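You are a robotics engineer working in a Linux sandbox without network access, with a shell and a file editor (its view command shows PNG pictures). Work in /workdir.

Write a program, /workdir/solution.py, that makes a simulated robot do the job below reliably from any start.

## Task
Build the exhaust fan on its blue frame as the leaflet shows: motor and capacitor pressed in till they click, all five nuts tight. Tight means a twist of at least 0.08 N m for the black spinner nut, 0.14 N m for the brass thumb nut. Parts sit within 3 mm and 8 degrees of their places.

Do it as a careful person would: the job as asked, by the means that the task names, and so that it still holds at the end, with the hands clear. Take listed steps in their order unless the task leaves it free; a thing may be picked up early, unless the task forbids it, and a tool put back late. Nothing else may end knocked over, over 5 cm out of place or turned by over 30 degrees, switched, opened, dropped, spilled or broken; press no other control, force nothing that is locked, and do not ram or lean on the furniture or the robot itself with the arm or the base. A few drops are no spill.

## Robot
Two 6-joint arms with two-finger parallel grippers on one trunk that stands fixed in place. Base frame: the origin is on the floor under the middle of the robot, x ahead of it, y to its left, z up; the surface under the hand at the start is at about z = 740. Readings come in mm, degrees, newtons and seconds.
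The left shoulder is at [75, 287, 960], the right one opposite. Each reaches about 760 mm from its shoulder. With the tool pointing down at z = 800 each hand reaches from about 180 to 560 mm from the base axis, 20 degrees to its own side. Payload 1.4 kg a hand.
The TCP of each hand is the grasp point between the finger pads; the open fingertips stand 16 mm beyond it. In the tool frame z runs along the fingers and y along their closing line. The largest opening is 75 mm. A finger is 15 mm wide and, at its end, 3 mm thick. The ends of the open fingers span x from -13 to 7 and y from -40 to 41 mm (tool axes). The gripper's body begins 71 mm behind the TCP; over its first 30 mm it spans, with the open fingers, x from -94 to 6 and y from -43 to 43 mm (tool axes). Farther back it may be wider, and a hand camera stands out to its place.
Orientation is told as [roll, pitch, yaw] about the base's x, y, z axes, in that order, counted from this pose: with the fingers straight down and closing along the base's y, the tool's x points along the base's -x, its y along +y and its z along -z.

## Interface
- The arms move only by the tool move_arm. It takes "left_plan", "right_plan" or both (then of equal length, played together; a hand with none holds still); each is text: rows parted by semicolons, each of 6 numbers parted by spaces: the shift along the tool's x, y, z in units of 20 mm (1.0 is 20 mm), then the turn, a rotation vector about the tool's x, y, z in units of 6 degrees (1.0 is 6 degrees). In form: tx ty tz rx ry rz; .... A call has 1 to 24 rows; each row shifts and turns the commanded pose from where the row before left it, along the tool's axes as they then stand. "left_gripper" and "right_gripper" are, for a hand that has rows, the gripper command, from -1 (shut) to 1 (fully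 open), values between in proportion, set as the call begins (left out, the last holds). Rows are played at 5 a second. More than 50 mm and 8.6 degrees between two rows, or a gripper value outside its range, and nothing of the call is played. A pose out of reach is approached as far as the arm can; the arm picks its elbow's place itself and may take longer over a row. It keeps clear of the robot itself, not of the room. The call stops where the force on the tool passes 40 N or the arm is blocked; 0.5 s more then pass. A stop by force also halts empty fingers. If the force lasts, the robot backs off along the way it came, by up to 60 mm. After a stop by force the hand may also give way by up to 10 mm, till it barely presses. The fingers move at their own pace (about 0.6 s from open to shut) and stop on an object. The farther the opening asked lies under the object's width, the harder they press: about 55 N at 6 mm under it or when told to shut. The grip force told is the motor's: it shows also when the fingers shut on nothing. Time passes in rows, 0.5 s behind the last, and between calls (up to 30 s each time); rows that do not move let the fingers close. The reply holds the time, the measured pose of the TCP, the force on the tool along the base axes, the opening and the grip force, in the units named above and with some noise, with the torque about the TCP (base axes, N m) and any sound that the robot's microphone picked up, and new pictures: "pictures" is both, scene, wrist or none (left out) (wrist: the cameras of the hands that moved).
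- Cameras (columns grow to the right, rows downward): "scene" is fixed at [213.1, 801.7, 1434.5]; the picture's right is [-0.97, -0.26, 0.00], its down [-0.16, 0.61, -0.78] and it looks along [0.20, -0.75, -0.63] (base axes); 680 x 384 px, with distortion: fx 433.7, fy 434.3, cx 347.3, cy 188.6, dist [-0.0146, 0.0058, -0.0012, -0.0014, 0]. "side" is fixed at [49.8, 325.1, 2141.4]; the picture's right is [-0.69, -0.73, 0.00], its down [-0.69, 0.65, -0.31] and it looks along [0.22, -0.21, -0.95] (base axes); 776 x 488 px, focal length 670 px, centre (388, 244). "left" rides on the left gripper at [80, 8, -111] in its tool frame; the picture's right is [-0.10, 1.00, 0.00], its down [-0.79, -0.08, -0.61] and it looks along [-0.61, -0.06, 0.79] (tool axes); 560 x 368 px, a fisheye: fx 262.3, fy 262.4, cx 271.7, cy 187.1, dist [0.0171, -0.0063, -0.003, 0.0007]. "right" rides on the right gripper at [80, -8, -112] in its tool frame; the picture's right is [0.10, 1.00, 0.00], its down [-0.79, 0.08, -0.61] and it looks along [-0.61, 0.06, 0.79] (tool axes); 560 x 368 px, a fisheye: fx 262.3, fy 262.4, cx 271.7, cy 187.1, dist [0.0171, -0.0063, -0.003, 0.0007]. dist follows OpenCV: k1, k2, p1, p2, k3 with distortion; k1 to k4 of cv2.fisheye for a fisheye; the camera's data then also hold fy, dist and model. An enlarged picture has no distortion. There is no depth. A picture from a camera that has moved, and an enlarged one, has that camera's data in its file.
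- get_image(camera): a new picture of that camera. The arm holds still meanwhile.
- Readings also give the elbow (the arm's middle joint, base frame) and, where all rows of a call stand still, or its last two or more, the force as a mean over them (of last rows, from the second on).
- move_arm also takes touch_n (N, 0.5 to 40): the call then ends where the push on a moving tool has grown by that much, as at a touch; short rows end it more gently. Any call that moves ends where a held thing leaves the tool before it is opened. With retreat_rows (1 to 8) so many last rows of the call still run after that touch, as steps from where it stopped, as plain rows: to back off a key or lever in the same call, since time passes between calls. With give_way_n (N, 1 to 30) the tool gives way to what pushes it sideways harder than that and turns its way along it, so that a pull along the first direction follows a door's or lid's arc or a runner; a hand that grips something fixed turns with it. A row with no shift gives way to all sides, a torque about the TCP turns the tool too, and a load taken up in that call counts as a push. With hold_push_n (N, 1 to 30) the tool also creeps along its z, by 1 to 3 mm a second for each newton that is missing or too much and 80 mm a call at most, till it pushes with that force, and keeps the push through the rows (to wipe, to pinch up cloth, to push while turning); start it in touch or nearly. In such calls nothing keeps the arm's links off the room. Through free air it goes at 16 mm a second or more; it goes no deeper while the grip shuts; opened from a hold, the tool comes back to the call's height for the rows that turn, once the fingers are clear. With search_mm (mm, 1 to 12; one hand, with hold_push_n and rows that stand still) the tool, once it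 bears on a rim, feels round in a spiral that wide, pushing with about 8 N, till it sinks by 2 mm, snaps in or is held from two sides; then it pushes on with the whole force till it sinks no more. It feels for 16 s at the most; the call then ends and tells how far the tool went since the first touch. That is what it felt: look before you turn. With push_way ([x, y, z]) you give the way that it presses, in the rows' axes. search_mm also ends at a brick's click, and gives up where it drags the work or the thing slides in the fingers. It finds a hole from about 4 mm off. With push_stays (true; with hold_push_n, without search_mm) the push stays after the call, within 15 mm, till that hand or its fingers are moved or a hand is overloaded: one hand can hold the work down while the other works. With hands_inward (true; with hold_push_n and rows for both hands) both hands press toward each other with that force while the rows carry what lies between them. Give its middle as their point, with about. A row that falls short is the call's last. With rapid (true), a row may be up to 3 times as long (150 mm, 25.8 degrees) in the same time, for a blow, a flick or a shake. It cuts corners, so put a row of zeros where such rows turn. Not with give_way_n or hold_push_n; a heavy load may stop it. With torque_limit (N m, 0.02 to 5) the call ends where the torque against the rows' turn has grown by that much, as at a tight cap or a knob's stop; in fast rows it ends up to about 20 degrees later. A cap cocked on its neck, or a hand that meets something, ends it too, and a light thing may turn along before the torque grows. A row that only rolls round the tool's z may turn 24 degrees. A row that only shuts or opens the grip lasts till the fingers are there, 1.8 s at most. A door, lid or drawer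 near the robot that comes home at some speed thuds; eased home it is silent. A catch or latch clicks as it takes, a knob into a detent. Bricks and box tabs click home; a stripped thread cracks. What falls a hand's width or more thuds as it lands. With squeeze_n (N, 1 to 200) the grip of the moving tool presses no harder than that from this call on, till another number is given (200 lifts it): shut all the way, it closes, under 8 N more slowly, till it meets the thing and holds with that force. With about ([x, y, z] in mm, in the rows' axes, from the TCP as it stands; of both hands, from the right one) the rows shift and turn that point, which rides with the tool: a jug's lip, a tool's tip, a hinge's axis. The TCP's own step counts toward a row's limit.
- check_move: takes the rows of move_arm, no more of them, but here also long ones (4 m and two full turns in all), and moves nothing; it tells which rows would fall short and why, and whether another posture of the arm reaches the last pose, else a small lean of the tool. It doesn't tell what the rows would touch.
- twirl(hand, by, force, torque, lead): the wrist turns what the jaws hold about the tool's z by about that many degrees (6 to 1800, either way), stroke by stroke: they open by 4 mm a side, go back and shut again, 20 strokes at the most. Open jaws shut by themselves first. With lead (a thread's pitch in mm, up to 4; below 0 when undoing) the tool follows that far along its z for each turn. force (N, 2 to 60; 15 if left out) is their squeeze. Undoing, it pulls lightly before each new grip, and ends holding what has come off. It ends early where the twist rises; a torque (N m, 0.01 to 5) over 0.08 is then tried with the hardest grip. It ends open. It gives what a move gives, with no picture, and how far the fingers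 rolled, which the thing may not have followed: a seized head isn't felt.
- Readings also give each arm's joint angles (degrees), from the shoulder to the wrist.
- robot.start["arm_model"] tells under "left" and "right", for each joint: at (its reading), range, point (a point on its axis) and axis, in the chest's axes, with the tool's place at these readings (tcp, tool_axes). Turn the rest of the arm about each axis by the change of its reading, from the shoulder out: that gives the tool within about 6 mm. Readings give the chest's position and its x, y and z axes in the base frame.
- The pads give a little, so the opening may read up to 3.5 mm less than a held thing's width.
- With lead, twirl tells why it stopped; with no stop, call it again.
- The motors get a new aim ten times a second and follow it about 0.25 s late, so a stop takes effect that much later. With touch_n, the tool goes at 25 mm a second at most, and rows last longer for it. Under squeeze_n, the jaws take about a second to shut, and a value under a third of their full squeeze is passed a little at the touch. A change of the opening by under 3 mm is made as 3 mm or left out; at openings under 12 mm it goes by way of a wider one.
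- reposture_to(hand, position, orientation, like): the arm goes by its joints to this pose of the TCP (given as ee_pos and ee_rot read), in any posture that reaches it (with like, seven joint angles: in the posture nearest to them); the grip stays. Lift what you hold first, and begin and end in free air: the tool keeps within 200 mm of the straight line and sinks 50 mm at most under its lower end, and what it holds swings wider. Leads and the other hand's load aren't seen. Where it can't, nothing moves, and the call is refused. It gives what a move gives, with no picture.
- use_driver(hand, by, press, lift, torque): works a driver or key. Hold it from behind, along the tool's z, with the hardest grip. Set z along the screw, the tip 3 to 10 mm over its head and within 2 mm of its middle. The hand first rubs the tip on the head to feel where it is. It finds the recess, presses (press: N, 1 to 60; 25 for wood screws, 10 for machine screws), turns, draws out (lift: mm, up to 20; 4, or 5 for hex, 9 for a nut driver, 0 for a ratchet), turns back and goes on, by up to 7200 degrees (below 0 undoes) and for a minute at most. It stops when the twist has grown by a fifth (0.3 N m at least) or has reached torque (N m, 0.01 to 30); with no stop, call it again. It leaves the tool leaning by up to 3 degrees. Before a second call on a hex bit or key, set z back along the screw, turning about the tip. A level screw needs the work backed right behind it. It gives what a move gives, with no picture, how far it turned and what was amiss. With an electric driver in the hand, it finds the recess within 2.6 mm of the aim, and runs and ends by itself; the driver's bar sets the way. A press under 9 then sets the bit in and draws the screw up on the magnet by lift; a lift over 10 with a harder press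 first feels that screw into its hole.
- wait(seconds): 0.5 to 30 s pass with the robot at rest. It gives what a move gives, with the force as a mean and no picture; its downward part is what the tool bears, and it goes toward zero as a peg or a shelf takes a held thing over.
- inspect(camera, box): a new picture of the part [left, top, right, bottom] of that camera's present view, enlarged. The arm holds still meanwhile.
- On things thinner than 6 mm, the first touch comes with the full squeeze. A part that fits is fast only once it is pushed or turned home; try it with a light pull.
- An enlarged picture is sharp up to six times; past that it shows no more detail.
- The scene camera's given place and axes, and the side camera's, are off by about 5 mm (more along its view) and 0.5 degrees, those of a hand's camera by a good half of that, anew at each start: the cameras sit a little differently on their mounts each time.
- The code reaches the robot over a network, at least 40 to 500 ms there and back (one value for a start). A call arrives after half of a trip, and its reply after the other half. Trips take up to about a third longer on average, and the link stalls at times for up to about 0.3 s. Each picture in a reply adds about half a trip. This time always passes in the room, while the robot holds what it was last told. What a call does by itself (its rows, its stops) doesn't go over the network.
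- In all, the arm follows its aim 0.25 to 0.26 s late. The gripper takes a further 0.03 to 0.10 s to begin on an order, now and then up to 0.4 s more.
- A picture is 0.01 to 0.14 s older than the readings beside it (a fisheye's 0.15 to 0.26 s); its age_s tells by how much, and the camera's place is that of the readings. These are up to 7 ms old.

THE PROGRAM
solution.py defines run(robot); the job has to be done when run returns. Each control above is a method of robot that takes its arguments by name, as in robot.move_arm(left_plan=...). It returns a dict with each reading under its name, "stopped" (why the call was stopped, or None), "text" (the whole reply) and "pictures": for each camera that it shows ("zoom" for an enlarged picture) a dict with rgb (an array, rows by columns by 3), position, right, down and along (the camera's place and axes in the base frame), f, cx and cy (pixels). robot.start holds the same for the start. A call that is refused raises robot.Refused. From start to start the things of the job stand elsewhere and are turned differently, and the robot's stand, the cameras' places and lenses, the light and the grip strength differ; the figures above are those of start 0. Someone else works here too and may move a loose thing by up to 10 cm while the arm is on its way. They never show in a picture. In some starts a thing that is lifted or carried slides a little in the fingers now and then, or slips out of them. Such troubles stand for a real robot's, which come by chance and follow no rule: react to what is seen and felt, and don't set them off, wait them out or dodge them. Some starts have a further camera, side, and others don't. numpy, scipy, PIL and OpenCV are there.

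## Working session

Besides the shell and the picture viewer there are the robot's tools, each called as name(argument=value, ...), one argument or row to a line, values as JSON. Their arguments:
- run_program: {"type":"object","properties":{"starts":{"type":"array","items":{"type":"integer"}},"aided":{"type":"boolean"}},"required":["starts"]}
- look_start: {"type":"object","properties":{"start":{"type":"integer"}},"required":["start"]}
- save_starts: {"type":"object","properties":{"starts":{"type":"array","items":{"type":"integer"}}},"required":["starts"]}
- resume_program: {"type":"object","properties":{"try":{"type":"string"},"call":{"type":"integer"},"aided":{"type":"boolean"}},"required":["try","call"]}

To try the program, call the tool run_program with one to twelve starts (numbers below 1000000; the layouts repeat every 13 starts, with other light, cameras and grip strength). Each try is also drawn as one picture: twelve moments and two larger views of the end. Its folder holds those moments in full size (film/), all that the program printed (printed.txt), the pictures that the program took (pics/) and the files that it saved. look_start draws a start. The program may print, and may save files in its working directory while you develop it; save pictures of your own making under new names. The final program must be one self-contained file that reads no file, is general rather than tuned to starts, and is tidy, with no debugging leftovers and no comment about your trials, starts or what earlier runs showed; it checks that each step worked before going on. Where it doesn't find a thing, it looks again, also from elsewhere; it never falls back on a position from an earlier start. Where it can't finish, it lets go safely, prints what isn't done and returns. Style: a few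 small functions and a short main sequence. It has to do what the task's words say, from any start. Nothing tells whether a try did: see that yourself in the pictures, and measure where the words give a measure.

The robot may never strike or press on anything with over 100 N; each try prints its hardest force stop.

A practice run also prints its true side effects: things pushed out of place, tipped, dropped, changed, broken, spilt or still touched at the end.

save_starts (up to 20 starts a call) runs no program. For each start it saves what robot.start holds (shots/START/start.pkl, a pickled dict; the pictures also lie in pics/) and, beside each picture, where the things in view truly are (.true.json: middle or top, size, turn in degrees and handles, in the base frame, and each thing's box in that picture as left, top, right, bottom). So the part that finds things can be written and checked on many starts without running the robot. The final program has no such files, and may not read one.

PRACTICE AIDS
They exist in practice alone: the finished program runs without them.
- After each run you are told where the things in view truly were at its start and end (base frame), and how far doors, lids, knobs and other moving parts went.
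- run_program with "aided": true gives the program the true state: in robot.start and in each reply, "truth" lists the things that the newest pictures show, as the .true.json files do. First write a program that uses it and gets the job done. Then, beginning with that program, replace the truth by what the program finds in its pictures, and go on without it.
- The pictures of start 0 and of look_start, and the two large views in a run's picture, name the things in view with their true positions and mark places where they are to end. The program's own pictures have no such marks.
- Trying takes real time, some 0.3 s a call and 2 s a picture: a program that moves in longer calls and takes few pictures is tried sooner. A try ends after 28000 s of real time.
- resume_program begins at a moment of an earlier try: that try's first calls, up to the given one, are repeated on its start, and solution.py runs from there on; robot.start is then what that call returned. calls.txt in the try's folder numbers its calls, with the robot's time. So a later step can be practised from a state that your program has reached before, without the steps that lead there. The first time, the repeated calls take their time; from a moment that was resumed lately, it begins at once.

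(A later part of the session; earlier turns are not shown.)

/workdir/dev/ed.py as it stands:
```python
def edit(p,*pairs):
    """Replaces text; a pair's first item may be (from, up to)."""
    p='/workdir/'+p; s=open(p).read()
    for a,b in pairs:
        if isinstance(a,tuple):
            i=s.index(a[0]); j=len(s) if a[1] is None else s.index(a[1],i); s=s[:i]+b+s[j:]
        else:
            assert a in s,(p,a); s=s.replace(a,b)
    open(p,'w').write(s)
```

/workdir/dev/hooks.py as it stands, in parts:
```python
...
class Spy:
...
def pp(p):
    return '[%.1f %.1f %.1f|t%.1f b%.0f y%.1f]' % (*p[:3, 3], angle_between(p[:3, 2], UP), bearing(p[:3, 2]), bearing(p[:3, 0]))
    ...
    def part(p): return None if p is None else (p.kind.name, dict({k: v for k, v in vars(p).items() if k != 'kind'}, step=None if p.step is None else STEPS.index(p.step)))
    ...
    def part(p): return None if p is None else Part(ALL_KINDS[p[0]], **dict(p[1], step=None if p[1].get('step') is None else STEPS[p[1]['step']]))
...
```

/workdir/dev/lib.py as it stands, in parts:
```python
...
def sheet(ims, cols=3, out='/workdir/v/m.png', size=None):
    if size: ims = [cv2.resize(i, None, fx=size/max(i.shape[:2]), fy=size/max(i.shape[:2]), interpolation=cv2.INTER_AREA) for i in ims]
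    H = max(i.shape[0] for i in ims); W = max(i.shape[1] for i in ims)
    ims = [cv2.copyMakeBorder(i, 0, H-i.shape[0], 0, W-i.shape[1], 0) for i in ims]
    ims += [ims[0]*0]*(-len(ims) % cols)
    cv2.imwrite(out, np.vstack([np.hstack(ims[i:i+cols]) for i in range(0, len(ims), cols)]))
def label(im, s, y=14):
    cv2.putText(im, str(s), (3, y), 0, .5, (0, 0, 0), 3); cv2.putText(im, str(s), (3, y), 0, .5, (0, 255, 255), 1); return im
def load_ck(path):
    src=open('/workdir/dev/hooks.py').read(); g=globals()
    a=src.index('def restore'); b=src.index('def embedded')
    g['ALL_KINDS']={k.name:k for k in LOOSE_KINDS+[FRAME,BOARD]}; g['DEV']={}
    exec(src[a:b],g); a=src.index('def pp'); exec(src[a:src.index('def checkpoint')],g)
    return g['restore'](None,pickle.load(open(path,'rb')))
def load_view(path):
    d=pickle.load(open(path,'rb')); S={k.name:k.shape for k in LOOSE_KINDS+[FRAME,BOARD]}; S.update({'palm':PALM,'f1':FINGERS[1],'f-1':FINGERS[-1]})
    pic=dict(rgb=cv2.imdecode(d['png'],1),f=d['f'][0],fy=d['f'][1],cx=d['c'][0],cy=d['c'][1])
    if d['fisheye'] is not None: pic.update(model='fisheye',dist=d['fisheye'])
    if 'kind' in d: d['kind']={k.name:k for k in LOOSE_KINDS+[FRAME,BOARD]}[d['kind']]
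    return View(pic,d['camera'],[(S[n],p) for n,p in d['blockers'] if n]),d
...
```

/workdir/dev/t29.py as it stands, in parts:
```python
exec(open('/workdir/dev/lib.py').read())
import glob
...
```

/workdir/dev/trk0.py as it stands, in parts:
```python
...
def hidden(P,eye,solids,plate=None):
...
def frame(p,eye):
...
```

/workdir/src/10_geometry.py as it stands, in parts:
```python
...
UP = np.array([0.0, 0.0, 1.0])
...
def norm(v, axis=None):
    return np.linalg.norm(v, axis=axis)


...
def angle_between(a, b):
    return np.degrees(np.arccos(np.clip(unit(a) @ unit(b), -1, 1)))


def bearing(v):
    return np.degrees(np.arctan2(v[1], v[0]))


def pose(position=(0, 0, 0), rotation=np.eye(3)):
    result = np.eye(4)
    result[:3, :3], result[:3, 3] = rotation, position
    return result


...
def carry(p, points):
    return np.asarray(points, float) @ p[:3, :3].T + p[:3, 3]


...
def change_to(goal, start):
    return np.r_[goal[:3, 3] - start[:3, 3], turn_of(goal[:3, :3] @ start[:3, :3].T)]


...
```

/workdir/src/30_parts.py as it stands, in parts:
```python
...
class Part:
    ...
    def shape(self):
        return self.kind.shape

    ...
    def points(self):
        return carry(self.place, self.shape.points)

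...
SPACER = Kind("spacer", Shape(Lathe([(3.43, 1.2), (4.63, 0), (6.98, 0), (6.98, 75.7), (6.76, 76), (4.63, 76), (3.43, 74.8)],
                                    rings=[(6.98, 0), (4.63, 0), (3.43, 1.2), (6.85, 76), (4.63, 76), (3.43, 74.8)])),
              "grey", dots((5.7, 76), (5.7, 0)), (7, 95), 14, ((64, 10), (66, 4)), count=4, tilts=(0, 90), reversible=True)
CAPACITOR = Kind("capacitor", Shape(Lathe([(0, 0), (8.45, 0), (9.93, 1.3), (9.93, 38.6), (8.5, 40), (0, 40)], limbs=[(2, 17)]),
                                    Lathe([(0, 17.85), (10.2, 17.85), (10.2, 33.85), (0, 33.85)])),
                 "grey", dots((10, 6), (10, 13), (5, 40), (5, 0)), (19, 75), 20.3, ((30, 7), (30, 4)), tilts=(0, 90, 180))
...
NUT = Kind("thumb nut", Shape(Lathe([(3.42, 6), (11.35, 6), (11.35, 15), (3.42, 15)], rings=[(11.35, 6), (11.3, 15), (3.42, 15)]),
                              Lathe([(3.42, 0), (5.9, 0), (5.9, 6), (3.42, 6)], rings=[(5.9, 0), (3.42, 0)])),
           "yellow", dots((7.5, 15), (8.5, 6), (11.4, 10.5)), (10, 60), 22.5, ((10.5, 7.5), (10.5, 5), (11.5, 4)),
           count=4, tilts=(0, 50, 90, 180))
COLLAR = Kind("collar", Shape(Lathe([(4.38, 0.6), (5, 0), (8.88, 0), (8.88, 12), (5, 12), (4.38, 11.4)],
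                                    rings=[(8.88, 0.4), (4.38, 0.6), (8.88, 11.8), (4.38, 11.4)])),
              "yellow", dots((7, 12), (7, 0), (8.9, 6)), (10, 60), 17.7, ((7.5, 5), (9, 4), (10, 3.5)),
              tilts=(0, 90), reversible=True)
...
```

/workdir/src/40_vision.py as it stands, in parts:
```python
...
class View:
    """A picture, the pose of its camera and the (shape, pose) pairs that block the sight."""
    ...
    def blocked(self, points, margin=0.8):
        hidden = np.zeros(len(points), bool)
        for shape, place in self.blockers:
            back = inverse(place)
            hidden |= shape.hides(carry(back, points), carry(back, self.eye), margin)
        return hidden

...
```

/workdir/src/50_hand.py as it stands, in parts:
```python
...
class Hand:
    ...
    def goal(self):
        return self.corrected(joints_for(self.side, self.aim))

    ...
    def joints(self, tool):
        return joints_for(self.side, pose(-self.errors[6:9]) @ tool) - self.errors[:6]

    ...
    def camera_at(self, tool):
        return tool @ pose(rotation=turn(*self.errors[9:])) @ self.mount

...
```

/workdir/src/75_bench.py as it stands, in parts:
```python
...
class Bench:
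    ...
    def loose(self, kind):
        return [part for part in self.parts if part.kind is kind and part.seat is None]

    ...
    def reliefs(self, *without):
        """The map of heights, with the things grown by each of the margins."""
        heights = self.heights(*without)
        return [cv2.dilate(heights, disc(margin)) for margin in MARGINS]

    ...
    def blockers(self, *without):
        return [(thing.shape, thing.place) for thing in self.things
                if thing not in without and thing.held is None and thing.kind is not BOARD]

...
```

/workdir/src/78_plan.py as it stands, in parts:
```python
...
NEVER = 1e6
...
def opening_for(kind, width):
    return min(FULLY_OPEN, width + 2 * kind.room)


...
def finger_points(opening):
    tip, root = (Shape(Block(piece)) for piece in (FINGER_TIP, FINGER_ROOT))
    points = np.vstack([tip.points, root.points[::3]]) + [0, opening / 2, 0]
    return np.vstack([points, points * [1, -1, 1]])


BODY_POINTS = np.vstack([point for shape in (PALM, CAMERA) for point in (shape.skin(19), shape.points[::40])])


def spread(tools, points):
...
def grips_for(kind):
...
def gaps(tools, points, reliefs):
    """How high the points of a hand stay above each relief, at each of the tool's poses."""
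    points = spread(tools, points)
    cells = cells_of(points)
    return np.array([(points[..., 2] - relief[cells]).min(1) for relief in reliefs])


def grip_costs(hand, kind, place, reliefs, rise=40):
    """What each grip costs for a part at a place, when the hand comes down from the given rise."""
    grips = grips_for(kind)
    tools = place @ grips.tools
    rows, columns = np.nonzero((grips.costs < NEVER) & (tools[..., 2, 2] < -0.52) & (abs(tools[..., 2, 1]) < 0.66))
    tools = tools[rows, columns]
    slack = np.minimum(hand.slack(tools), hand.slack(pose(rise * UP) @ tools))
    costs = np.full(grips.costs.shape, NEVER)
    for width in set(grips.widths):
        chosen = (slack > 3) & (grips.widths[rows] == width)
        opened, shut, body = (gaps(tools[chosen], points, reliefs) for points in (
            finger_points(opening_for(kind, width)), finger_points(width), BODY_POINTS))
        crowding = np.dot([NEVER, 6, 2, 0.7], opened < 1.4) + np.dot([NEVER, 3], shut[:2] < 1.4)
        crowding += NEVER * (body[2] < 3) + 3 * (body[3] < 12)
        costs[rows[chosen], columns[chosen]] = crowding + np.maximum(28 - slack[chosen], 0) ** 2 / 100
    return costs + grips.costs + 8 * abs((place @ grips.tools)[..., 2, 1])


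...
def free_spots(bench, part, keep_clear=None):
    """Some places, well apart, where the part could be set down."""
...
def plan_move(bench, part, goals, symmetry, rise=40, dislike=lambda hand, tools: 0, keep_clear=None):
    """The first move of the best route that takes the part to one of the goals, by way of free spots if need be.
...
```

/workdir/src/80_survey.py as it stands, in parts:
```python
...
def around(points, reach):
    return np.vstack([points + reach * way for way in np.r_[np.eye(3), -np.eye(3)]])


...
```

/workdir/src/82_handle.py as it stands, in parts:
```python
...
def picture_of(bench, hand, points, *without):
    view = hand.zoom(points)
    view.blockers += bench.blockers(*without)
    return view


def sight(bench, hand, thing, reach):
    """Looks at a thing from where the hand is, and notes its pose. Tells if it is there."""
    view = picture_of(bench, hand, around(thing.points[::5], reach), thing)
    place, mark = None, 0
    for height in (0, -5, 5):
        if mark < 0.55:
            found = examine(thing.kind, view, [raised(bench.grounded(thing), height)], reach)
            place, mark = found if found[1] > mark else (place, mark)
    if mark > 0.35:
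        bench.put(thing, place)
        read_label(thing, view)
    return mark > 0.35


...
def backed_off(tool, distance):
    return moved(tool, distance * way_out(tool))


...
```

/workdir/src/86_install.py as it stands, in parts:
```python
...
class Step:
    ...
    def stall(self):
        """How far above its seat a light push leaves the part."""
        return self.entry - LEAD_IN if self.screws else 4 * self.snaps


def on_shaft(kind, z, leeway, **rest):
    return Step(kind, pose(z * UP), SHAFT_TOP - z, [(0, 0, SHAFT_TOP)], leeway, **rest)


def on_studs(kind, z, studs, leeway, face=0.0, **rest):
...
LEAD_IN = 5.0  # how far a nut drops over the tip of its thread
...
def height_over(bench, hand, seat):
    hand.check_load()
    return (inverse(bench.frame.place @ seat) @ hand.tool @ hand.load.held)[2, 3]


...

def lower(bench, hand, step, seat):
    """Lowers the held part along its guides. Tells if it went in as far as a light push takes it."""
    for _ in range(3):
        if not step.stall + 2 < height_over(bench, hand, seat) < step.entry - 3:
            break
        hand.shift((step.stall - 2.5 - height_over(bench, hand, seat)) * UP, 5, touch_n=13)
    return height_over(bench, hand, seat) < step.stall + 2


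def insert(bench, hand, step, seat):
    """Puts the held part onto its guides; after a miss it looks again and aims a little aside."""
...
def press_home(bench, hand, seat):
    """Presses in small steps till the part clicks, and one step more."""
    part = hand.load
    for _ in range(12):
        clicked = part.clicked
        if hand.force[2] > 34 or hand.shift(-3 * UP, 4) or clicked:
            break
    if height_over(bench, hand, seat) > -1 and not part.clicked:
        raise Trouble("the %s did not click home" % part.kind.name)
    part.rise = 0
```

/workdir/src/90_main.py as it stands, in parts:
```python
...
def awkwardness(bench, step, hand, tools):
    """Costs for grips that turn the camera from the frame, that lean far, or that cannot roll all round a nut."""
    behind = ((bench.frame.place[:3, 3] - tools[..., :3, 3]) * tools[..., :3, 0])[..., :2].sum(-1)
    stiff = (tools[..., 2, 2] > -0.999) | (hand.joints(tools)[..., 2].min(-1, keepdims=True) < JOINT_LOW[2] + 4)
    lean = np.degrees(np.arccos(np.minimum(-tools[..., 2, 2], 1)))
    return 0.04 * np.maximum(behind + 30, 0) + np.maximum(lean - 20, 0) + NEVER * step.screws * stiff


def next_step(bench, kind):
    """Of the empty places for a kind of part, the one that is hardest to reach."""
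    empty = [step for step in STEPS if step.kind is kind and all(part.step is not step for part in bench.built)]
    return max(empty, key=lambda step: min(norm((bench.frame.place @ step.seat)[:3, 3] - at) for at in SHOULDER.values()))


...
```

```bash
cd /workdir && cat > dev/t30.py <<'E'
import re,glob,collections
import numpy as np
S=collections.defaultdict(list)
for f in sorted(glob.glob('runs/04[1-9]_start*/dev.txt')):
    kind=None
    for l in open(f):
        v=lambda key:np.array(re.search(key+r' \[([^\]]*)\]',l).group(1).split(),float)
        if 'RAN IN' in l: kind=re.search('RAN IN (.*) entry',l).group(1); e=float(re.search(r'entry ([\d.]+)',l).group(1)); a=v('rel'); Fa=v('F')
        elif 'LOWER' in l and 'rel' in l: S[kind].append((f[5:-8],'LOWER in' in l,a[2]-e,np.hypot(*a[:2]),Fa[2],np.hypot(*v('rel')[:2]),v('rel')[2],np.hypot(*(v('rel')-a)[:2])))
        elif 'PRESSED False' in l: print(f,l[:120])
for k,v in S.items():
    a=np.array([x[2:] for x in v if x[1]]); m=np.array([x[2:] for x in v if not x[1]])
    print(k,'in',len(a),'miss',len(m))
    print('   in: depth after run-in',np.percentile(a[:,0],[0,50,90,100]).round(1),'aside after lower',np.percentile(a[:,3],[50,90,100]).round(1),'slid',np.percentile(a[:,5],[50,90,100]).round(1))
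    if len(m): print('   miss: depth',np.sort(m[:,0]).round(1)[:12],'end z',m[np.argsort(m[:,0]),4].round(1)[:12])
E
python3 dev/t30.py
```

```text
runs/042_start11/dev.txt 1449.0 #742   PRESSED False rel [24.  -3.  -1.9] [-1.9 -6.7  2.6] F [ -9.6 -13.2  32.2] strain [ -2.1 -17.7 -24.3] w 18.
runs/046_start3010/dev.txt  726.4 #404   PRESSED False rel [-0.3 17.6 -6.9] [ 3.6  0.5 -0.3] F [-5.1  1.8 34.6] strain [ 15.9  -0.1 -19.4] w 7.4

motor in 24 miss 17
   in: depth after run-in [-7.9 -5.6 -4.  -3.2] aside after lower [0.9 2.1 9. ] slid [0.5 1.  9.3]
   miss: depth [-3.  -2.9 -2.9 -2.7 -2.7 -2.7 -2.6 -2.6 -2.6 -2.5 -2.5 -2.4] end z [12.5 12.6 12.6 12.8 12.8 12.8 12.9 12.9 12.9 13.  13.  13.1]
capacitor in 22 miss 15
   in: depth after run-in [-6.8 -4.8 -4.2 -3.3] aside after lower [ 1.5  2.7 12.3] slid [ 0.5  0.8 10.8]
   miss: depth [-3.7 -3.5 -3.  -2.9 -1.6 -1.5 -1.1 -0.5 -0.4  2.3  4.5  5.4] end z [ 7.   7.  10.5 10.6 11.9 12.  12.4 13.  13.1 15.8 18.  18.9]
collar in 21 miss 0
   in: depth after run-in [-8.  -6.  -4.7 -3.2] aside after lower [0.9 1.9 2.4] slid [1.1 1.9 2.2]
rotor in 21 miss 0
   in: depth after run-in [-8.1 -6.4 -4.8 -3.7] aside after lower [1.3 2.1 3.5] slid [0.9 1.5 1.9]
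spinner nut in 21 miss 5
   in: depth after run-in [-5.9 -5.2 -4.7 -4.2] aside after lower [0.9 1.7 2.2] slid [0. 0. 0.]
   miss: depth [-1.8 -1.7 -1.7 -1.3 -1. ] end z [ 9.2  9.3  9.3  9.7 10. ]
spacer in 84 miss 6
   in: depth after run-in [-9.2 -6.1 -4.3 -3.4] aside after lower [1.2 2.3 3.4] slid [0.8 1.8 2.8]
   miss: depth [-3.  -2.1 -2.  -1.9 -1.5  0. ] end z [92.1 93.  93.1 93.2 93.6 95.1]
duct in 21 miss 1
   in: depth after run-in [-7.5 -5.9 -4.6 -4.2] aside after lower [1.1 2.1 2.8] slid [0.3 1.1 1.4]
   miss: depth [-5.3] end z [6.]
guard in 21 miss 0
   in: depth after run-in [-8.3 -6.6 -5.5 -5.2] aside after lower [1.  1.6 3.5] slid [0.5 0.9 1.2]
thumb nut in 78 miss 53
   in: depth after run-in [-62.4  -5.9  -4.7  -3.6] aside after lower [  1.    1.8 425.9] slid [0. 0. 0.]
   miss: depth [-2.5 -0.6  0.1  0.3  0.3  0.4  0.5  0.6  0.7  0.7  0.7  0.8] end z [10.6 12.5 13.2 13.4 13.4 13.5 13.6 13.7 13.8 13.8 13.8 13.9]
```

```bash
cd /workdir && cat > dev/t31.py <<'E'
import re,glob,collections,pickle
import numpy as np
S=collections.defaultdict(list)
for f in sorted(glob.glob('runs/04[3-9]_start*/dev.txt')):
    try: L=pickle.load(open(f[:-7]+'log.pkl','rb'))
    except Exception: continue
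    txt=open(f).read().split('\n')
    if not txt[0].split()[1]=='#0': continue
    for l in txt:
        v=lambda key:np.array(re.search(key+r' \[([^\]]*)\]',l).group(1).split(),float)
        if 'rehearse off' in l: m=int(l.split()[1][1:])
        if 'RAN IN' in l:
            kind=re.search('RAN IN (.*) entry',l).group(1); e=float(re.search(r'entry ([\d.]+)',l).group(1)); a=v('rel'); n=int(l.split()[1][1:])
            side='left' if 'left_plan' in L[n-1][1] else 'right'
            dF=L[n-1][2][side+'_ft_force'][2]-L[m-1][2][side+'_ft_force'][2]; F=L[n-1][2][side+'_ft_force'][2]
        elif 'LOWER' in l and 'rel' in l: S[kind].append(('LOWER in' in l,a[2]-e,dF,F))
for k,v in S.items():
    v=np.array(v,float); i=v[:,0]>0
    print(k,'in dF top',np.sort(v[i,2])[::-1][:6].round(1),'depth',v[i,1][np.argsort(-v[i,2])][:6].round(1),'| miss dF low',np.sort(v[~i,2])[:7].round(1),'depth',v[~i,1][np.argsort(v[~i,2])][:7].round(1))
E
python3 dev/t31.py; grep -h -B0 -E "left the tool|slipped|swung" runs/04[1-6]_start*/dev.txt | sed -E 's/\[.(whole|run|persevere).*persevere.,//' | cut -c1-200 | head -40
```

```text
motor in dF top [10.5  3.9  3.8  3.5  2.6  2.3] depth [-3.2 -4.4 -5.7 -4.9 -5.4 -5.5] | miss dF low [5.4 7.1 7.6 8.  8.1 8.4 9. ] depth [-2.6 -2.9 -2.7 -2.5 -2.9 -1.  -2.6]
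capacitor in dF top [6.4 5.3 5.2 4.7 4.3 4.2] depth [-4.7 -4.8 -4.9 -4.6 -5.3 -4.5] | miss dF low [] depth []
collar in dF top [4.2 2.1 1.2 1.1 0.9 0.7] depth [-3.2 -6.3 -5.3 -6.7 -5.4 -6.4] | miss dF low [] depth []
rotor in dF top [4.  3.3 3.2 2.7 2.7 1.8] depth [-4.2 -5.3 -5.3 -7.6 -7.2 -5.1] | miss dF low [] depth []
spinner nut in dF top [7.7 6.9 6.4 6.1 4.9 4.5] depth [-4.9 -5.4 -5.2 -4.7 -5.4 -5.2] | miss dF low [ 8.4 10.2 11.4 11.5 13.5] depth [-1.7 -1.7 -1.  -1.8 -1.3]
spacer in dF top [5.  4.5 4.4 4.  3.3 2.1] depth [-4.7 -5.  -6.5 -6.  -6.4 -5.6] | miss dF low [ 3.4  7.6 17.7 18.4 20.5] depth [-2.1 -3.  -2.  -1.9 -1.5]
duct in dF top [3.5 2.4 2.  1.9 1.5 1. ] depth [-6.5 -4.6 -7.5 -5.7 -4.2 -5.3] | miss dF low [0.8] depth [-5.3]
guard in dF top [2.3 2.3 1.8 1.  0.8 0.6] depth [-6.1 -7.3 -6.2 -7.1 -8.3 -6.5] | miss dF low [] depth []
thumb nut in dF top [6.5 6.2 6.1 6.  5.9 4.9] depth [-6.  -5.3 -5.5 -5.1 -6.8 -7. ] | miss dF low [ 4.2 10.  10.4 11.4 11.5 11.8 11.8] depth [0.3 0.3 1.2 0.8 0.8 1.2 0.4]
 798.7 #449 STOPPED move_arm stopped in row 7 (right hand): the held thing left the tool; the commanded pose is now the measured one
 798.7 #449 TROUBLE the right arm was stopped on its way: stopped in row 7 (right hand): the held thing left the tool; the commanded pose is now the measured one  'install', 'put_in', 'insert', 'trave
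--
 339.2 #204 STOPPED move_arm stopped in row 1 (left hand): the held thing left the tool; the commanded pose is now the measured one
 339.2 #204 TROUBLE the left arm was stopped on its way: stopped in row 1 (left hand): the held thing left the tool; the commanded pose is now the measured one  'bring_frame', 'set_down', 'travel']
--
 541.2 #341 STOPPED move_arm stopped in row 4 (left hand): the held thing left the tool; the commanded pose is now the measured one
 541.2 #341 TROUBLE the left arm was stopped on its way: stopped in row 4 (left hand): the held thing left the tool; the commanded pose is now the measured one  'install', 'put_in', 'insert', 'travel'
--
1606.8 #985 STOPPED move_arm stopped in row 6 (right hand): the held thing left the tool; the commanded pose is now the measured one
1606.8 #985 TROUBLE the thumb nut has slipped out of the fingers  'install', 'put_in', 'fetch', 'pick', 'check_load']
--
 551.5 #287 STOPPED move_arm stopped in row 19 (right hand): the held thing left the tool; the commanded pose is now the measured one
 551.5 #287 TROUBLE the right arm was stopped on its way: stopped in row 19 (right hand): the held thing left the tool; the commanded pose is now the measured one  'install', 'put_in', 'fetch', 'set_d
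--
1806.1 #929 STOPPED move_arm stopped in row 23 (left hand): the held thing left the tool; the commanded pose is now the measured one
1806.1 #929 TROUBLE the left arm was stopped on its way: stopped in row 23 (left hand): the held thing left the tool; the commanded pose is now the measured one ['persevere', 'install', 'put_in', 'fet
--
 588.8 #296 STOPPED move_arm stopped in row 5 (right hand): the held thing left the tool; the commanded pose is now the measured one
 588.8 #296 TROUBLE the right arm was stopped on its way: stopped in row 5 (right hand): the held thing left the tool; the commanded pose is now the measured one ['persevere', 'install', 'put_in', 'fe
--
 553.4 #334 STOPPED move_arm stopped in row 5 (left hand): the held thing left the tool; the commanded pose is now the measured one
 553.4 #334 TROUBLE the left arm was stopped on its way: stopped in row 5 (left hand): the held thing left the tool; the commanded pose is now the measured one ['persevere', 'install', 'put_in', 'fetc
--
1496.0 #930 TROUBLE the thumb nut has slipped out of the fingers  'install', 'make_fast', 'screw_down', 'check_load']
--
 363.6 #177 STOPPED move_arm stopped in row 6 (right hand): the held thing left the tool; the commanded pose is now the measured one
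 363.6 #177 TROUBLE the frame has slipped out of the fingers  'bring_frame', 'fetch', 'pick', 'check_load']
--
1088.0 #513 TROUBLE the motor has swung in the fingers  'install', 'put_in', 'insert', 'sight_work']
--
1062.0 #544 STOPPED move_arm stopped in row 4 (right hand): the held thing left the tool; the commanded pose is now the measured one
--
1062.0 #544 TROUBLE the spinner nut has slipped out of the fingers  'install', 'make_fast', 'screw_down', 'check_load']
--
1162.5 #662 TROUBLE the collar has swung in the fingers  'install', 'put_in', 'insert', 'sight_work']
```

```bash
cd /workdir && python3 - <<'E'
import sys
sys.path.insert(0,'/workdir/dev')
from ed import edit
edit('src/86_install.py',
("""        return self.entry - LEAD_IN if self.screws else 4 * self.snaps
""","""        return self.entry - LEAD_IN if self.screws else 4 * self.snaps

    @property
    def passed(self):
        \"\"\"How far above its seat all of the part, a key included, has passed the rim or the tips.\"\"\"
        return self.entry - (4 if self.snaps else 3)
"""),
("""    for _ in range(3):
        if not step.stall + 2 < height_over(bench, hand, seat) < step.entry - 3:
            break
""","""    start = hand.tool
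    for _ in range(3):
        if not step.stall + 2 < height_over(bench, hand, seat) < step.passed:
            break
"""),
("""    return height_over(bench, hand, seat) < step.stall + 2
""","""    return height_over(bench, hand, seat) < step.stall + 2 and not veered(hand, start)
"""),
("""def lower(bench""","""def veered(hand, start):
    \"\"\"Whether a push has taken the hand aside, as it does when the part tips over on a rim.\"\"\"
    return norm(change_to(hand.tool, start)[:2]) > 5.5


def lower(bench"""),
("""    part = hand.load
    for _ in range(12):
""","""    part, start = hand.load, hand.tool
    for _ in range(12):
"""),
("""    if height_over(bench, hand, seat) > -1 and not part.clicked:
        raise""","""    if not part.clicked and (height_over(bench, hand, seat) > -1 or veered(hand, start)):
        part.seat = part.step = None
        raise"""))
E
for s in 1001 2004 5003 6013; do echo == $s; grep -B4 -E "TROUBLE" runs/046_start$s/dev.txt | grep -v -E "credence|^--" | sed -E 's/ j \[.*//; s/ \[.(whole|run|persevere).*//' | cut -c1-170; done; grep -A12 "motor left final\|motor right final" runs/046_start4009/dev.txt | cut -c1-170
```

```text
== 1001
 898.5 #553 PLAN spinner nut right final [340.2 -288.3 740.0|t0.3 b123 y0.0] -> [326.8 54.9 827.2|t0.1 b-103 y-119.9] w 25.8 lean 0 -> 0
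 908.2 #558   examine spinner nut mark 0.00 None 
 908.2 #558   examine spinner nut mark 0.02 [339.5 -268.7 735.0|t0.4 b124 y0.0] moved [-0.7 19.6 -0.  -0.  -0.   0. ]
 908.2 #558   examine spinner nut mark 0.00 None 
 908.2 #558 TROUBLE the spinner nut is not where it was
== 2004
 591.5 #327 PLAN capacitor right via [554.3 -284.3 750.0|t89.5 b171 y99.9] -> [326.0 -306.7 749.8|t89.5 b-120 y168.9] w 20.3 lean 10 -> 10
 600.6 #330   examine capacitor mark 0.00 None 
 600.6 #330   examine capacitor mark 0.00 None 
 600.6 #330   examine capacitor mark 0.00 None 
 600.6 #330 TROUBLE the capacitor is not where it was
== 5003
 234.9 #128 PLAN rotor right final [268.1 86.3 740.3|t0.3 b-96 y-0.0] -> [466.0 -320.0 740.0|t0.0 b0 y170.0] w 23.7 lean 0 -> 0
 243.8 #132   examine rotor mark 0.10 [271.2 105.7 740.0|t0.3 b-90 y0.0] moved [ 3.1 19.3 -0.3  0.   0.   0. ]
 243.8 #132   examine rotor mark 0.10 [276.7 103.5 735.3|t0.3 b-87 y0.0] moved [ 8.6 17.2  0.   0.   0.   0. ]
 243.8 #132   examine rotor mark 0.09 [270.9 106.7 745.2|t0.3 b-119 y-0.1] moved [ 2.8 20.4 -0.1 -0.  -0.1 -0.1]
 243.8 #132 TROUBLE the rotor is not where it was ['bring_frame', 'clear_site', 'put_aside', 'fetch', 'pick']
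1004.5 #564   examine collar mark 0.96 [247.9 -35.6 741.8|t0.7 b104 y-0.1] moved [-1.4 -0.3  1.7 -0.3  0.  -0.1]
1008.2 #568   examine collar mark 0.22 [245.0 -39.5 740.3|t0.8 b116 y0.2] moved [-2.9 -3.9  0.2  0.  -0.1  0.3]
1008.2 #568   examine collar mark 0.25 [244.8 -42.8 735.1|t1.0 b124 y0.5] moved [-3.1 -7.2  0.  -0.1 -0.4  0.6]
1008.2 #568   examine collar mark 0.23 [245.2 -36.5 745.2|t0.7 b115 y0.2] moved [-2.6 -0.9  0.1  0.1 -0.1  0.3]
1008.2 #568 TROUBLE the collar is not where it was
1149.6 #652   examine collar mark 0.39 [245.6 -43.2 745.3|t0.6 b86 y-0.2] moved [-1.9 -8.7  0.3  0.   0.2 -0.1]
1154.2 #655   sink 3 left [ 0.08  0.44 -1.26  0.21  0.27  0.44]
1158.2 #658   picked collar width 15.5 force [ 3.7 -5.8 -2.8] held [ 0.53  0.   20.05] nominal [ 0.   0.  18.8]
1162.5 #662   load share 0.40 held [-11.47  -1.78  41.69] [ 24.89 -29.07 -77.64] width 15.5
1162.5 #662 TROUBLE the collar has swung in the fingers
1184.6 #670   sink 4 left [-0.75 -0.74 -1.17 -0.13 -0.03 -0.18]
1192.0 #676   examine collar mark 0.00 None 
1192.0 #676   examine collar mark 0.00 None 
1192.0 #676   examine collar mark 0.00 None 
1192.0 #676 TROUBLE the collar did not stay where it was put
== 6013
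1228.5 #766   examine thumb nut mark 1.00 [439.5 -76.9 740.6|t0.1 b149 y-0.1] moved [-0.5 -5.9  0.6 -0.2 -0.1 -0.1]
1233.7 #772   examine thumb nut mark 0.00 None 
1233.7 #772   examine thumb nut mark 0.00 None 
1233.7 #772   examine thumb nut mark 0.00 None 
1233.7 #772 TROUBLE the thumb nut is not where it was
1293.7 #806   examine thumb nut mark 1.00 [439.0 -77.1 739.4|t0.1 b57 y-0.0] moved [-1.4 -6.4 -0.6 -0.2  0.1 -0. ]
1297.3 #810   examine thumb nut mark 0.00 None 
1297.3 #810   examine thumb nut mark 0.00 None 
1297.3 #810   examine thumb nut mark 0.00 None 
1297.3 #810 TROUBLE the thumb nut is not where it was
 507.8 #270 PLAN motor right final [580.9 -193.9 740.9|t0.8 b76 y100.5] -> [345.6 142.3 745.0|t0.0 b0 y-0.2] w 7.9 lean 9 -> 10 j [  5.  65.  48.  63.   9. 104.] [ 66.  6
 525.1 #276   examine motor mark 0.71 [584.5 -189.7 739.1|t0.9 b90 y101.3] moved [ 3.6  4.1 -1.2 -0.1 -0.2  0.8]
 535.5 #282   examine motor mark 0.57 [581.9 -192.3 737.9|t0.8 b75 y100.8] moved [-2.6 -2.5 -2.4  0.1  0.2 -0.4]
 545.7 #288   sink 6 left [ 0.19  0.12 -1.06 -0.08  0.   -0.05]
 550.1 #291   picked motor width 7.1 force [11.1  1.1 -3.4] held [-9.13  0.   59.57] nominal [-9.03  0.   58.51]
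 562.2 #296   load share 0.70 held [-9.2   0.04 59.13] [-13.79  -2.58 160.  ] width 7.1
 562.2 #296   frame share 0.78 moved [ 2.2 -1.1  2.4 -0.1  0.1 -0.1] [347.8 141.3 742.4|t0.2 b43 y-0.4] []
 567.0 #297   rehearse off [-2.   0.3 -1.9 -0.3 -0.4  0.2] trail [-0.32 -0.03 -0.63  0.5  -1.15 -0.63]
 569.5 #298   rehearse off [ 3.3  1.5  2.6  0.2 -0.6  0.2] trail [-0.21 -0.63  0.99 -0.06 -0.67 -0.28]
 570.8 #301   load share 0.71 held [-9.17  0.04 59.05] [-13.82  -2.58 160.1 ] width 7.1
 570.8 #301   frame share 0.72 moved [-1.5  2.9  0.8  0.  -0.1  0.3] [346.4 144.1 743.2|t0.1 b56 y-0.0] []
 577.0 #302   RAN IN motor entry 15.5 rel [ 1.9 -7.6 14.5] [-1.   0.  -0.1] F [2.1 9.3 6.6] strain [ 3.   2.7 -2.2] w 7.1
 577.0 #302   LOWER MISS rel [ 1.9 -7.6 14.5] [-1.   0.  -0.1] F [2.1 9.3 6.6] strain [ 3.   2.7 -2.2] w 7.1 
```

```bash
cd /workdir && ls runs/046_start5003 | grep -E "^o0(56[48]|6[45][0-9]|662|676)" | tr '\n' ' '; ls runs/046_start6013 | grep -E "^o0(766|772|806|810|8[4-6][0-9])" | tr '\n' ' '; awk '$2>="#556" && $2<="#569"' runs/046_start5003/dev.txt | cut -c1-200 | head; grep -A8 "^1140\|#644\|#648" runs/046_start5003/dev.txt | cut -c1-200 | head -14;  grep -E "PLAN thumb|examine thumb.*moved" runs/046_start6013/dev.txt | cut -c1-220 | sed -n 3,22p
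```

```text
o0564_collar.jpg o0568_collar.jpg o0640_thumb.jpg o0648_collar.jpg o0652_collar.jpg o0662_load.jpg o0676_collar.jpg o0766_thumb.jpg o0772_thumb.jpg o0806_thumb.jpg o0810_thumb.jpg o0844_thumb.jpg o0849_thumb.jpg o0860_load.jpg   82.7 #56   examine spacer mark 0.71 [408.6 178.7 754.8|t89.3 b40 y26.4] 
  82.7 #56     credence 0.60
 988.3 #558   frame share 0.83 moved [ 0.  -0.3  0.9  0.   0.  -0. ] [325.6 56.8 740.6|t0.1 b-21 y-105.5] []
 988.3 #558   SEAT capacitor True
 988.3 #558 DONE capacitor []
 988.3 #558 CHECKPOINT j7
 988.3 #558 JOB 7 collar
 988.3 #558 PLAN collar left final [249.3 -35.3 740.1|t0.5 b115 y-0.0] -> [325.7 56.8 784.6|t0.1 b-21 y-55.5] w 17.7 lean 0 -> 0 j [-61.  47.  91.  43.  -0.  17.] [-48.  30. 109.  43.  -0.  86.]
1004.5 #564   examine collar mark 0.96 [247.9 -35.6 741.8|t0.7 b104 y-0.1] moved [-1.4 -0.3  1.7 -0.3  0.  -0.1]
1008.2 #568   examine collar mark 0.22 [245.0 -39.5 740.3|t0.8 b116 y0.2] moved [-2.9 -3.9  0.2  0.  -0.1  0.3]
1145.8 #648   examine collar mark 0.80 [247.5 -34.5 742.9|t0.6 b108 y-0.1] moved [-2.   0.9  2.8 -0.2  0.  -0.1]
1149.6 #652   examine collar mark 0.27 [245.9 -39.4 740.2|t0.6 b118 y0.1] moved [-1.6 -5.   0.1  0.1 -0.1  0.1]
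1149.6 #652   examine collar mark 0.29 [245.7 -42.5 735.4|t0.8 b121 y-0.2] moved [-1.8 -8.   0.3 -0.1 -0.2 -0.2]
1149.6 #652   examine collar mark 0.39 [245.6 -43.2 745.3|t0.6 b86 y-0.2] moved [-1.9 -8.7  0.3  0.   0.2 -0.1]
1154.2 #655   sink 3 left [ 0.08  0.44 -1.26  0.21  0.27  0.44]
1158.2 #658   picked collar width 15.5 force [ 3.7 -5.8 -2.8] held [ 0.53  0.   20.05] nominal [ 0.   0.  18.8]
1162.5 #662   load share 0.40 held [-11.47  -1.78  41.69] [ 24.89 -29.07 -77.64] width 15.5
1162.5 #662 TROUBLE the collar has swung in the fingers ['run', 'persevere', 'persevere', 'install', 'put_in', 'insert', 'sight_work']
1178.6 #666   load share 0.38 held [-11.53  -1.91  41.77] [ 24.69 -28.81 -77.68] width 15.5
 207.2 #130   examine thumb nut mark 0.70 [389.4 -17.3 740.8|t0.2 b-3 y0.1] moved [-0.5  0.2  0.7 -0.  -0.2  0. ]
 233.5 #149   examine thumb nut mark 0.67 [468.6 -143.5 739.9|t0.3 b103 y170.0] moved [ 2.6  0.5 -0.1 -0.3 -0.1  0. ]
1213.2 #760 PLAN thumb nut right via [439.9 -71.0 740.0|t0.2 b-104 y-0.0] -> [240.0 122.0 740.0|t0.0 b0 y110.0] w 22.5 lean 0 -> 0 j [27. 57. 71. 51.  1. 51.] [ 69.  64.  56.  58.   1. -17.]
1228.5 #766   examine thumb nut mark 1.00 [439.5 -76.9 740.6|t0.1 b149 y-0.1] moved [-0.5 -5.9  0.6 -0.2 -0.1 -0.1]
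1285.9 #802 PLAN thumb nut right via [440.4 -70.6 740.0|t0.2 b-96 y-0.0] -> [270.0 122.0 740.0|t0.0 b0 y80.0] w 22.5 lean 0 -> 0 j [28. 59. 66. 53.  1. 33.] [ 65.  69.  46.  63.   1. -11.]
1293.7 #806   examine thumb nut mark 1.00 [439.0 -77.1 739.4|t0.1 b57 y-0.0] moved [-1.4 -6.4 -0.6 -0.2  0.1 -0. ]
1349.3 #840 PLAN thumb nut right via [439.9 -71.8 740.0|t0.1 b-92 y-0.0] -> [280.0 122.0 740.0|t0.0 b0 y140.0] w 22.5 lean 5 -> 5 j [25. 61. 64. 57.  5. 50.] [ 68.  70.  46.  65.  -3. -48.]
1357.2 #844   examine thumb nut mark 0.79 [437.2 -75.4 740.0|t0.4 b143 y-0.1] moved [-2.7 -3.7  0.  -0.3 -0.3 -0.1]
1361.5 #849   examine thumb nut mark 1.00 [440.3 -75.8 735.6|t0.5 b166 y0.1] moved [ 3.1 -0.4 -4.4  0.1 -0.2  0.2]
1388.2 #870   examine thumb nut mark 0.72 [281.8 121.6 745.1|t0.2 b-15 y140.0] moved [ 1.8 -0.4  5.1  0.   0.2  0. ]
1388.2 #870 PLAN thumb nut left final [281.8 121.6 745.1|t0.2 b-15 y140.0] -> [393.8 54.6 827.7|t0.1 b56 y-61.7] w 22.5 lean 0 -> 0 j [-30.  22. 134.  24.   1. -97.] [-42.  36.  87.  56.   1.  92.]
1403.1 #875   examine thumb nut mark 0.81 [280.7 117.9 740.0|t0.5 b-45 y140.0] moved [-1.2 -3.7 -0.   0.3  0.1 -0.1]
1407.0 #879   examine thumb nut mark 0.69 [280.5 117.5 740.1|t0.5 b-47 y139.9] moved [-0.1 -0.4  0.1  0.  -0.  -0. ]
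1557.2 #933 PLAN thumb nut right final [471.4 -143.1 740.0|t0.1 b142 y-0.0] -> [390.0 -74.3 827.6|t0.2 b41 y168.1] w 22.5 lean 0 -> 0 j [16. 55. 75. 49.  1. 60.] [ 41.  33.  92.  54.   1. -83.]
1569.4 #938   examine thumb nut mark 0.68 [467.8 -145.1 738.7|t0.6 b104 y-0.1] moved [-3.6 -2.  -1.3 -0.5 -0.  -0.1]
1572.8 #942   examine thumb nut mark 0.63 [467.1 -143.6 738.4|t0.7 b83 y-0.4] moved [-0.8  1.6 -1.7 -0.1  0.2 -0.3]
1720.8 #998 PLAN thumb nut right via [228.0 -221.3 740.0|t0.2 b-179 y-0.0] -> [440.0 -240.0 740.0|t0.0 b0 y90.0] w 22.5 lean 20 -> 20 j [ 16.  33. 127.  38.   7.  20.] [ 23.  50.  91.  45. -17. -61.]
1732.2 #1004   examine thumb nut mark 0.66 [222.4 -221.9 741.3|t0.2 b15 y0.0] moved [-5.5 -0.6  1.3 -0.   0.3  0. ]
1735.9 #1008   examine thumb nut mark 0.72 [222.3 -221.5 741.2|t0.3 b42 y0.2] moved [-0.2  0.4  1.1 -0.2  0.1  0.2]
1760.0 #1028   examine thumb nut mark 0.71 [450.5 -238.3 741.9|t0.6 b16 y89.7] moved [10.5  1.7  1.9 -0.2  0.6 -0.3]
```

```bash
cd /workdir && python3 -c "
import cv2,sys,glob
sys.path.insert(0,'dev')
from lib import *
a='runs/046_start5003/';b='runs/046_start6013/'
fs=[a+'o0564_collar.jpg',a+'o0568_collar.jpg',a+'o0652_collar.jpg',a+'o0662_load.jpg',b+'o0766_thumb.jpg',b+'o0772_thumb.jpg',b+'o0806_thumb.jpg',b+'o0810_thumb.jpg']
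sheet([label(cv2.resize(cv2.imread(n),(380,380)),n[14:]) for n in fs],4)"
```

```text
(no output)
```

View /workdir/v/m.png

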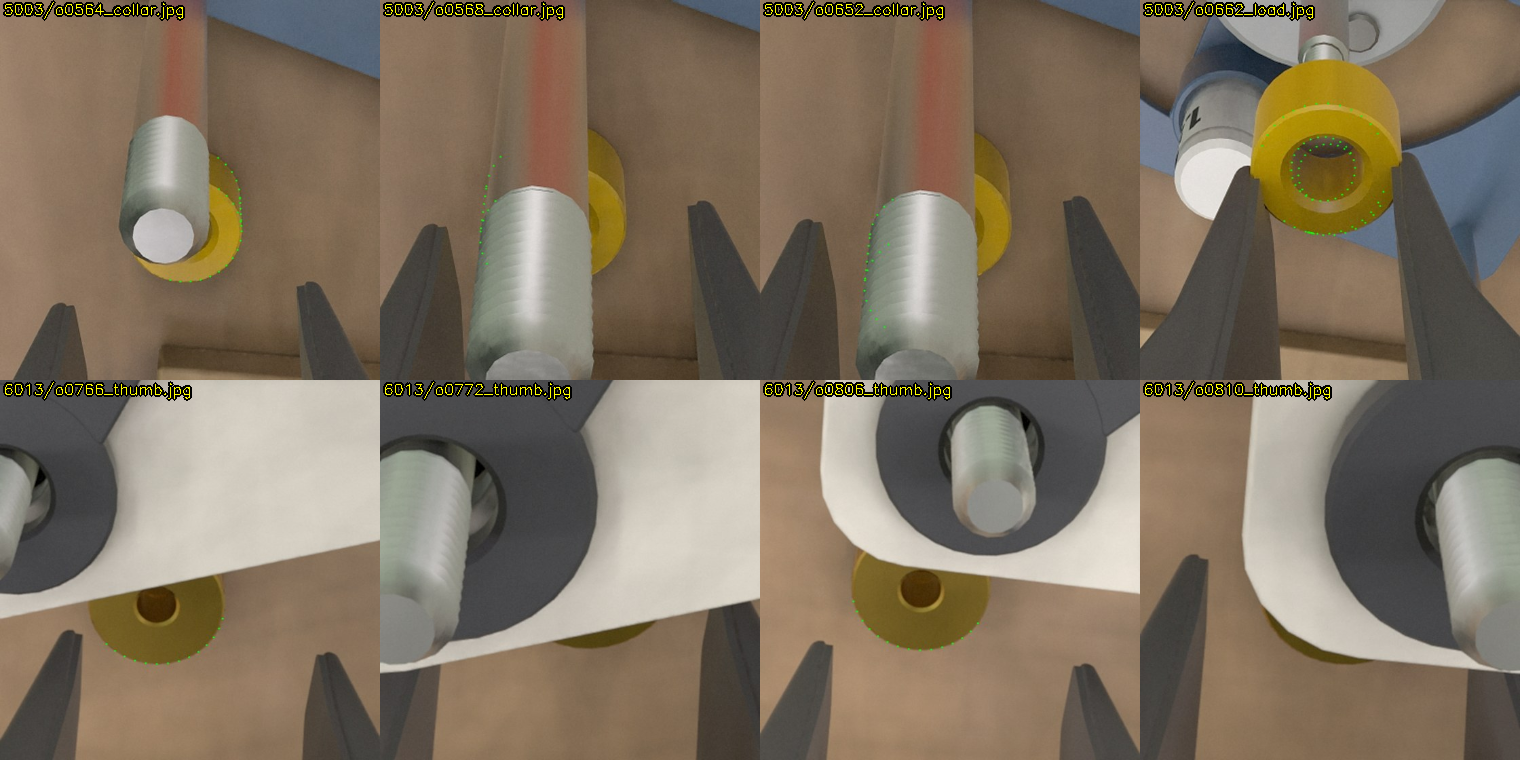

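```bash
cd /workdir && python3 - <<'E'
import sys
sys.path.insert(0,'/workdir/dev')
from ed import edit
edit('src/78_plan.py',
("""shape.points[::40])])
""","""shape.points[::40])])
SIGHT_LINE = np.linspace((20, 0, -22), (80, 0, -128), 16)  # along which the camera last sees a part before it is gripped
"""),
("""        opened, shut, body = (gaps(tools[chosen], points, reliefs) for points in (
            finger_points(opening_for(kind, width)), finger_points(width), BODY_POINTS))
""","""        opened, shut, body, sight_line = (gaps(tools[chosen], points, reliefs) for points in (
            finger_points(opening_for(kind, width)), finger_points(width), BODY_POINTS, SIGHT_LINE))
"""),
("""        crowding += NEVER * (body[2] < 3) + 3 * (body[3] < 12)
""","""        crowding += NEVER * (body[2] < 3) + 3 * (body[3] < 12) + np.dot([4, 4, 2], sight_line[1:] < 0)
"""))
edit('src/82_handle.py',
("""notes its pose. Tells if it is there.\"\"\"
    view = picture_of(bench, hand, around(thing.points[::5], reach), thing)
""","""notes its pose. Tells if it is there, or hidden.\"\"\"
    view = picture_of(bench, hand, around(thing.points[::5], reach), thing)
    if view.blocked(thing.points).mean() > 0.6:
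        return True
"""))
E
cat > dev/t32.py <<'E'
import sys; sys.path.insert(0,'/workdir/dev')
from lib import *
import lib
def trial(run,ck,kind):
    b=load_ck(_g.glob('/workdir/runs/%s/ck_*_%s.pkl'%(run,ck))[0])
    step=next_step(b,kind)
    for part in b.loose(kind):
        for on in (0,1):
            lib.SIGHT_LINE=LINE if on else LINE*0+[0,0,-300]
            t0=time.time()
            p=plan_move(b,part,[b.frame.place@step.seat],kind.symmetry,rise=step.entry+20,dislike=partial(awkwardness,b,step))
            t=part.place@p.grip; v=View(p.hand.lens,p.hand.camera_at(backed_off(t,17)),b.blockers(part))
            print(run,kind.name,part.place[:2,3].round(),on,p.hand.side,p.final,'lean %.0f cam bearing %.0f'%(angle_between(t[:3,2],-UP),bearing(t[:,0])),'hidden %.2f'%v.blocked(part.points).mean(),'%.1fs'%(time.time()-t0))
import glob as _g
LINE=SIGHT_LINE
trial('046_start5003','j7',COLLAR); trial('046_start6013','j16',NUT); trial('046_start1001','j16',NUT); trial('046_start1001','j10',SPACER);trial('046_start1001','j6',CAPACITOR)
E
python3 dev/t32.py
cat > dev/t33.py <<'E'
import sys; sys.path.insert(0,'/workdir/dev')
from lib import *
import glob
for f in sorted(glob.glob('/workdir/runs/046_*/v*_ex.pkl')):
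    v,d=load_view(f)
    if len(d['guesses'])==1:
        h=v.blocked(carry(d['guesses'][0],d['kind'].shape.points)).mean()
        if h>0.25: print(f[14:],d['kind'].name,'hidden %.2f mark %.2f'%(h,d['result'][1]))
E
python3 dev/t33.py
```

```text
046_start5003 collar [249. -35.] 0 left True lean 0 cam bearing 100 hidden 0.69 1.1s
046_start5003 collar [249. -35.] 1 left True lean 0 cam bearing 130 hidden 0.00 0.4s
046_start6013 thumb nut [440. -71.] 0 right False lean 0 cam bearing 160 hidden 1.00 1.7s
046_start6013 thumb nut [440. -71.] 1 right False lean 45 cam bearing -60 hidden 0.00 1.6s
046_start6013 thumb nut [ 543. -284.] 0 right False lean 0 cam bearing -80 hidden 0.00 1.4s
046_start6013 thumb nut [ 543. -284.] 1 right False lean 40 cam bearing 130 hidden 0.00 1.4s
046_start6013 thumb nut [ 472. -142.] 0 right False lean 0 cam bearing 130 hidden 0.00 1.5s
046_start6013 thumb nut [ 472. -142.] 1 right False lean 40 cam bearing -80 hidden 0.00 1.5s
046_start6013 thumb nut [ 230. -219.] 0 right False lean 25 cam bearing 180 hidden 0.00 1.6s
046_start6013 thumb nut [ 230. -219.] 1 right False lean 25 cam bearing 180 hidden 0.00 1.5s
046_start1001 thumb nut [ 488. -204.] 0 right True lean 0 cam bearing 130 hidden 0.00 0.3s
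046_start1001 thumb nut [ 488. -204.] 1 right True lean 0 cam bearing 130 hidden 0.00 0.3s
046_start1001 thumb nut [ 233. -323.] 0 right True lean 0 cam bearing 130 hidden 0.00 0.2s
046_start1001 thumb nut [ 233. -323.] 1 right True lean 0 cam bearing 130 hidden 0.00 0.2s
046_start1001 thumb nut [ 281. -319.] 0 right True lean 0 cam bearing -110 hidden 0.00 0.2s
046_start1001 thumb nut [ 281. -319.] 1 right True lean 0 cam bearing -110 hidden 0.00 0.3s
046_start1001 thumb nut [ 209. -138.] 0 right False lean 20 cam bearing 170 hidden 0.00 1.6s
046_start1001 thumb nut [ 209. -138.] 1 right False lean 20 cam bearing 170 hidden 0.00 1.6s
046_start1001 spacer [ 361. -236.] 0 right True lean 14 cam bearing -120 hidden 0.00 0.2s
046_start1001 spacer [ 361. -236.] 1 right True lean 14 cam bearing -120 hidden 0.00 0.2s
046_start1001 spacer [ 365. -132.] 0 right True lean 15 cam bearing -170 hidden 0.00 0.2s
046_start1001 spacer [ 365. -132.] 1 right True lean 15 cam bearing -170 hidden 0.00 0.2s
046_start1001 spacer [365. -82.] 0 right True lean 15 cam bearing -130 hidden 0.00 0.2s
046_start1001 spacer [365. -82.] 1 right True lean 15 cam bearing -130 hidden 0.00 0.2s
046_start1001 spacer [ 360. -186.] 0 right True lean 14 cam bearing -120 hidden 0.00 0.2s
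046_start1001 spacer [ 360. -186.] 1 right True lean 14 cam bearing -120 hidden 0.00 0.2s
046_start1001 capacitor [ 422. -299.] 0 right False lean 5 cam bearing -161 hidden 0.00 4.3s
046_start1001 capacitor [ 422. -299.] 1 right False lean 5 cam bearing -161 hidden 0.00 3.4s
046_start4009/v0794_ex.pkl thumb nut hidden 0.60 mark 0.58
046_start5003/v0568_ex.pkl collar hidden 0.91 mark 0.23
046_start5003/v0652_ex.pkl collar hidden 0.91 mark 0.39
046_start6013/v0772_ex.pkl thumb nut hidden 1.00 mark 0.00
046_start6013/v0810_ex.pkl thumb nut hidden 1.00 mark 0.00
```

```bash
cd /workdir && cat > dev/t34.py <<'E'
import sys; sys.path.insert(0,'/workdir/dev')
from lib import *
import lib, glob
b=load_ck(glob.glob('/workdir/runs/046_start6013/ck_*_j16.pkl')[0]); kind=NUT
step=next_step(b,kind); print(pp(b.frame.place), pp(b.frame.place@step.seat))
LINE=SIGHT_LINE
for part in b.loose(kind)[1:3]:
    for on in (0,1):
        lib.SIGHT_LINE=LINE if on else LINE*0+[0,0,-300]
        p=plan_move(b,part,[b.frame.place@step.seat],kind.symmetry,rise=step.entry+20,dislike=partial(awkwardness,b,step))
        R=b.reliefs(part); t=part.place@p.grip; u=p.goal@p.grip
        print(on,p.hand.side,pp(part.place),'->',pp(p.goal),'lean %.0f'%angle_between(t[:3,2],-UP),'cost here %.1f there %.1f'%(grip_costs(p.hand,kind,part.place,R)[p.choice],grip_costs(p.hand,kind,p.goal,R)[p.choice]), 'left there',grip_costs(b.hands[0],kind,p.goal,R).min().round(1), p.hand.joints(u).round())
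        g=b.frame.place@step.seat
        for h in b.hands:
            c=grip_costs(h,kind,g,R,step.entry+20)+awkwardness(b,step,h,g@grips_for(kind).tools); print('    seat',h.side,c.min().round(1))
print([s.round() for s in free_spots(b,part)])
E
python3 dev/t34.py
```

```text
Traceback (most recent call last):
  File "/workdir/dev/t34.py", line 5, in <module>
    step=next_step(b,kind); print(pp(b.frame.place), pp(b.frame.place@step.seat))
                                  ^^
NameError: name 'pp' is not defined. Did you mean: 'np'?
```

```bash
cd /workdir && sed -i 's/^step=next_step/pp=lib.pp; step=next_step/' dev/t34.py && python3 dev/t34.py
```

```text
[326.7 -8.9 741.7|t0.1 b153 y88.6] [394.0 55.7 828.8|t0.1 b153 y88.6]
0 right [543.5 -284.3 740.0|t0.3 b125 y-0.0] -> [240.0 122.0 740.0|t0.0 b0 y-10.0] lean 0 cost here 0.0 there 0.5 left there 0.2 [ 69.  64.  56.  58.   1. -17.]
    seat left 1.1
    seat right 1000002.5
1 right [543.5 -284.3 740.0|t0.3 b125 y-0.0] -> [280.0 280.0 740.0|t0.0 b0 y120.0] lean 40 cost here 2.6 there 2.6 left there 0.0 [69. 65. 61. 12.  2.  4.]
    seat left 1.1
    seat right 1000002.5
0 right [471.8 -142.2 740.0|t0.2 b132 y-0.0] -> [240.0 122.0 740.0|t0.0 b0 y140.0] lean 0 cost here 0.0 there 0.5 left there 0.2 [ 69.  64.  56.  58.   1. -17.]
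    seat left 1.1
    seat right 1000002.5
1 right [471.8 -142.2 740.0|t0.2 b132 y-0.0] -> [280.0 280.0 740.0|t0.0 b0 y-30.0] lean 40 cost here 2.6 there 2.6 left there 0.0 [69. 65. 61. 12.  2.  4.]
    seat left 1.1
    seat right 1000002.5
[array([ 440., -240.,  740.]), array([ 440., -132.,  740.]), array([240., 122., 740.]), array([280., 280., 740.]), array([458.,   0., 740.]), array([400., 120., 740.]), array([420., 210., 740.]), array([ 500., -120.,  740.]), array([500., 120., 740.]), array([500., 240., 740.])]
```

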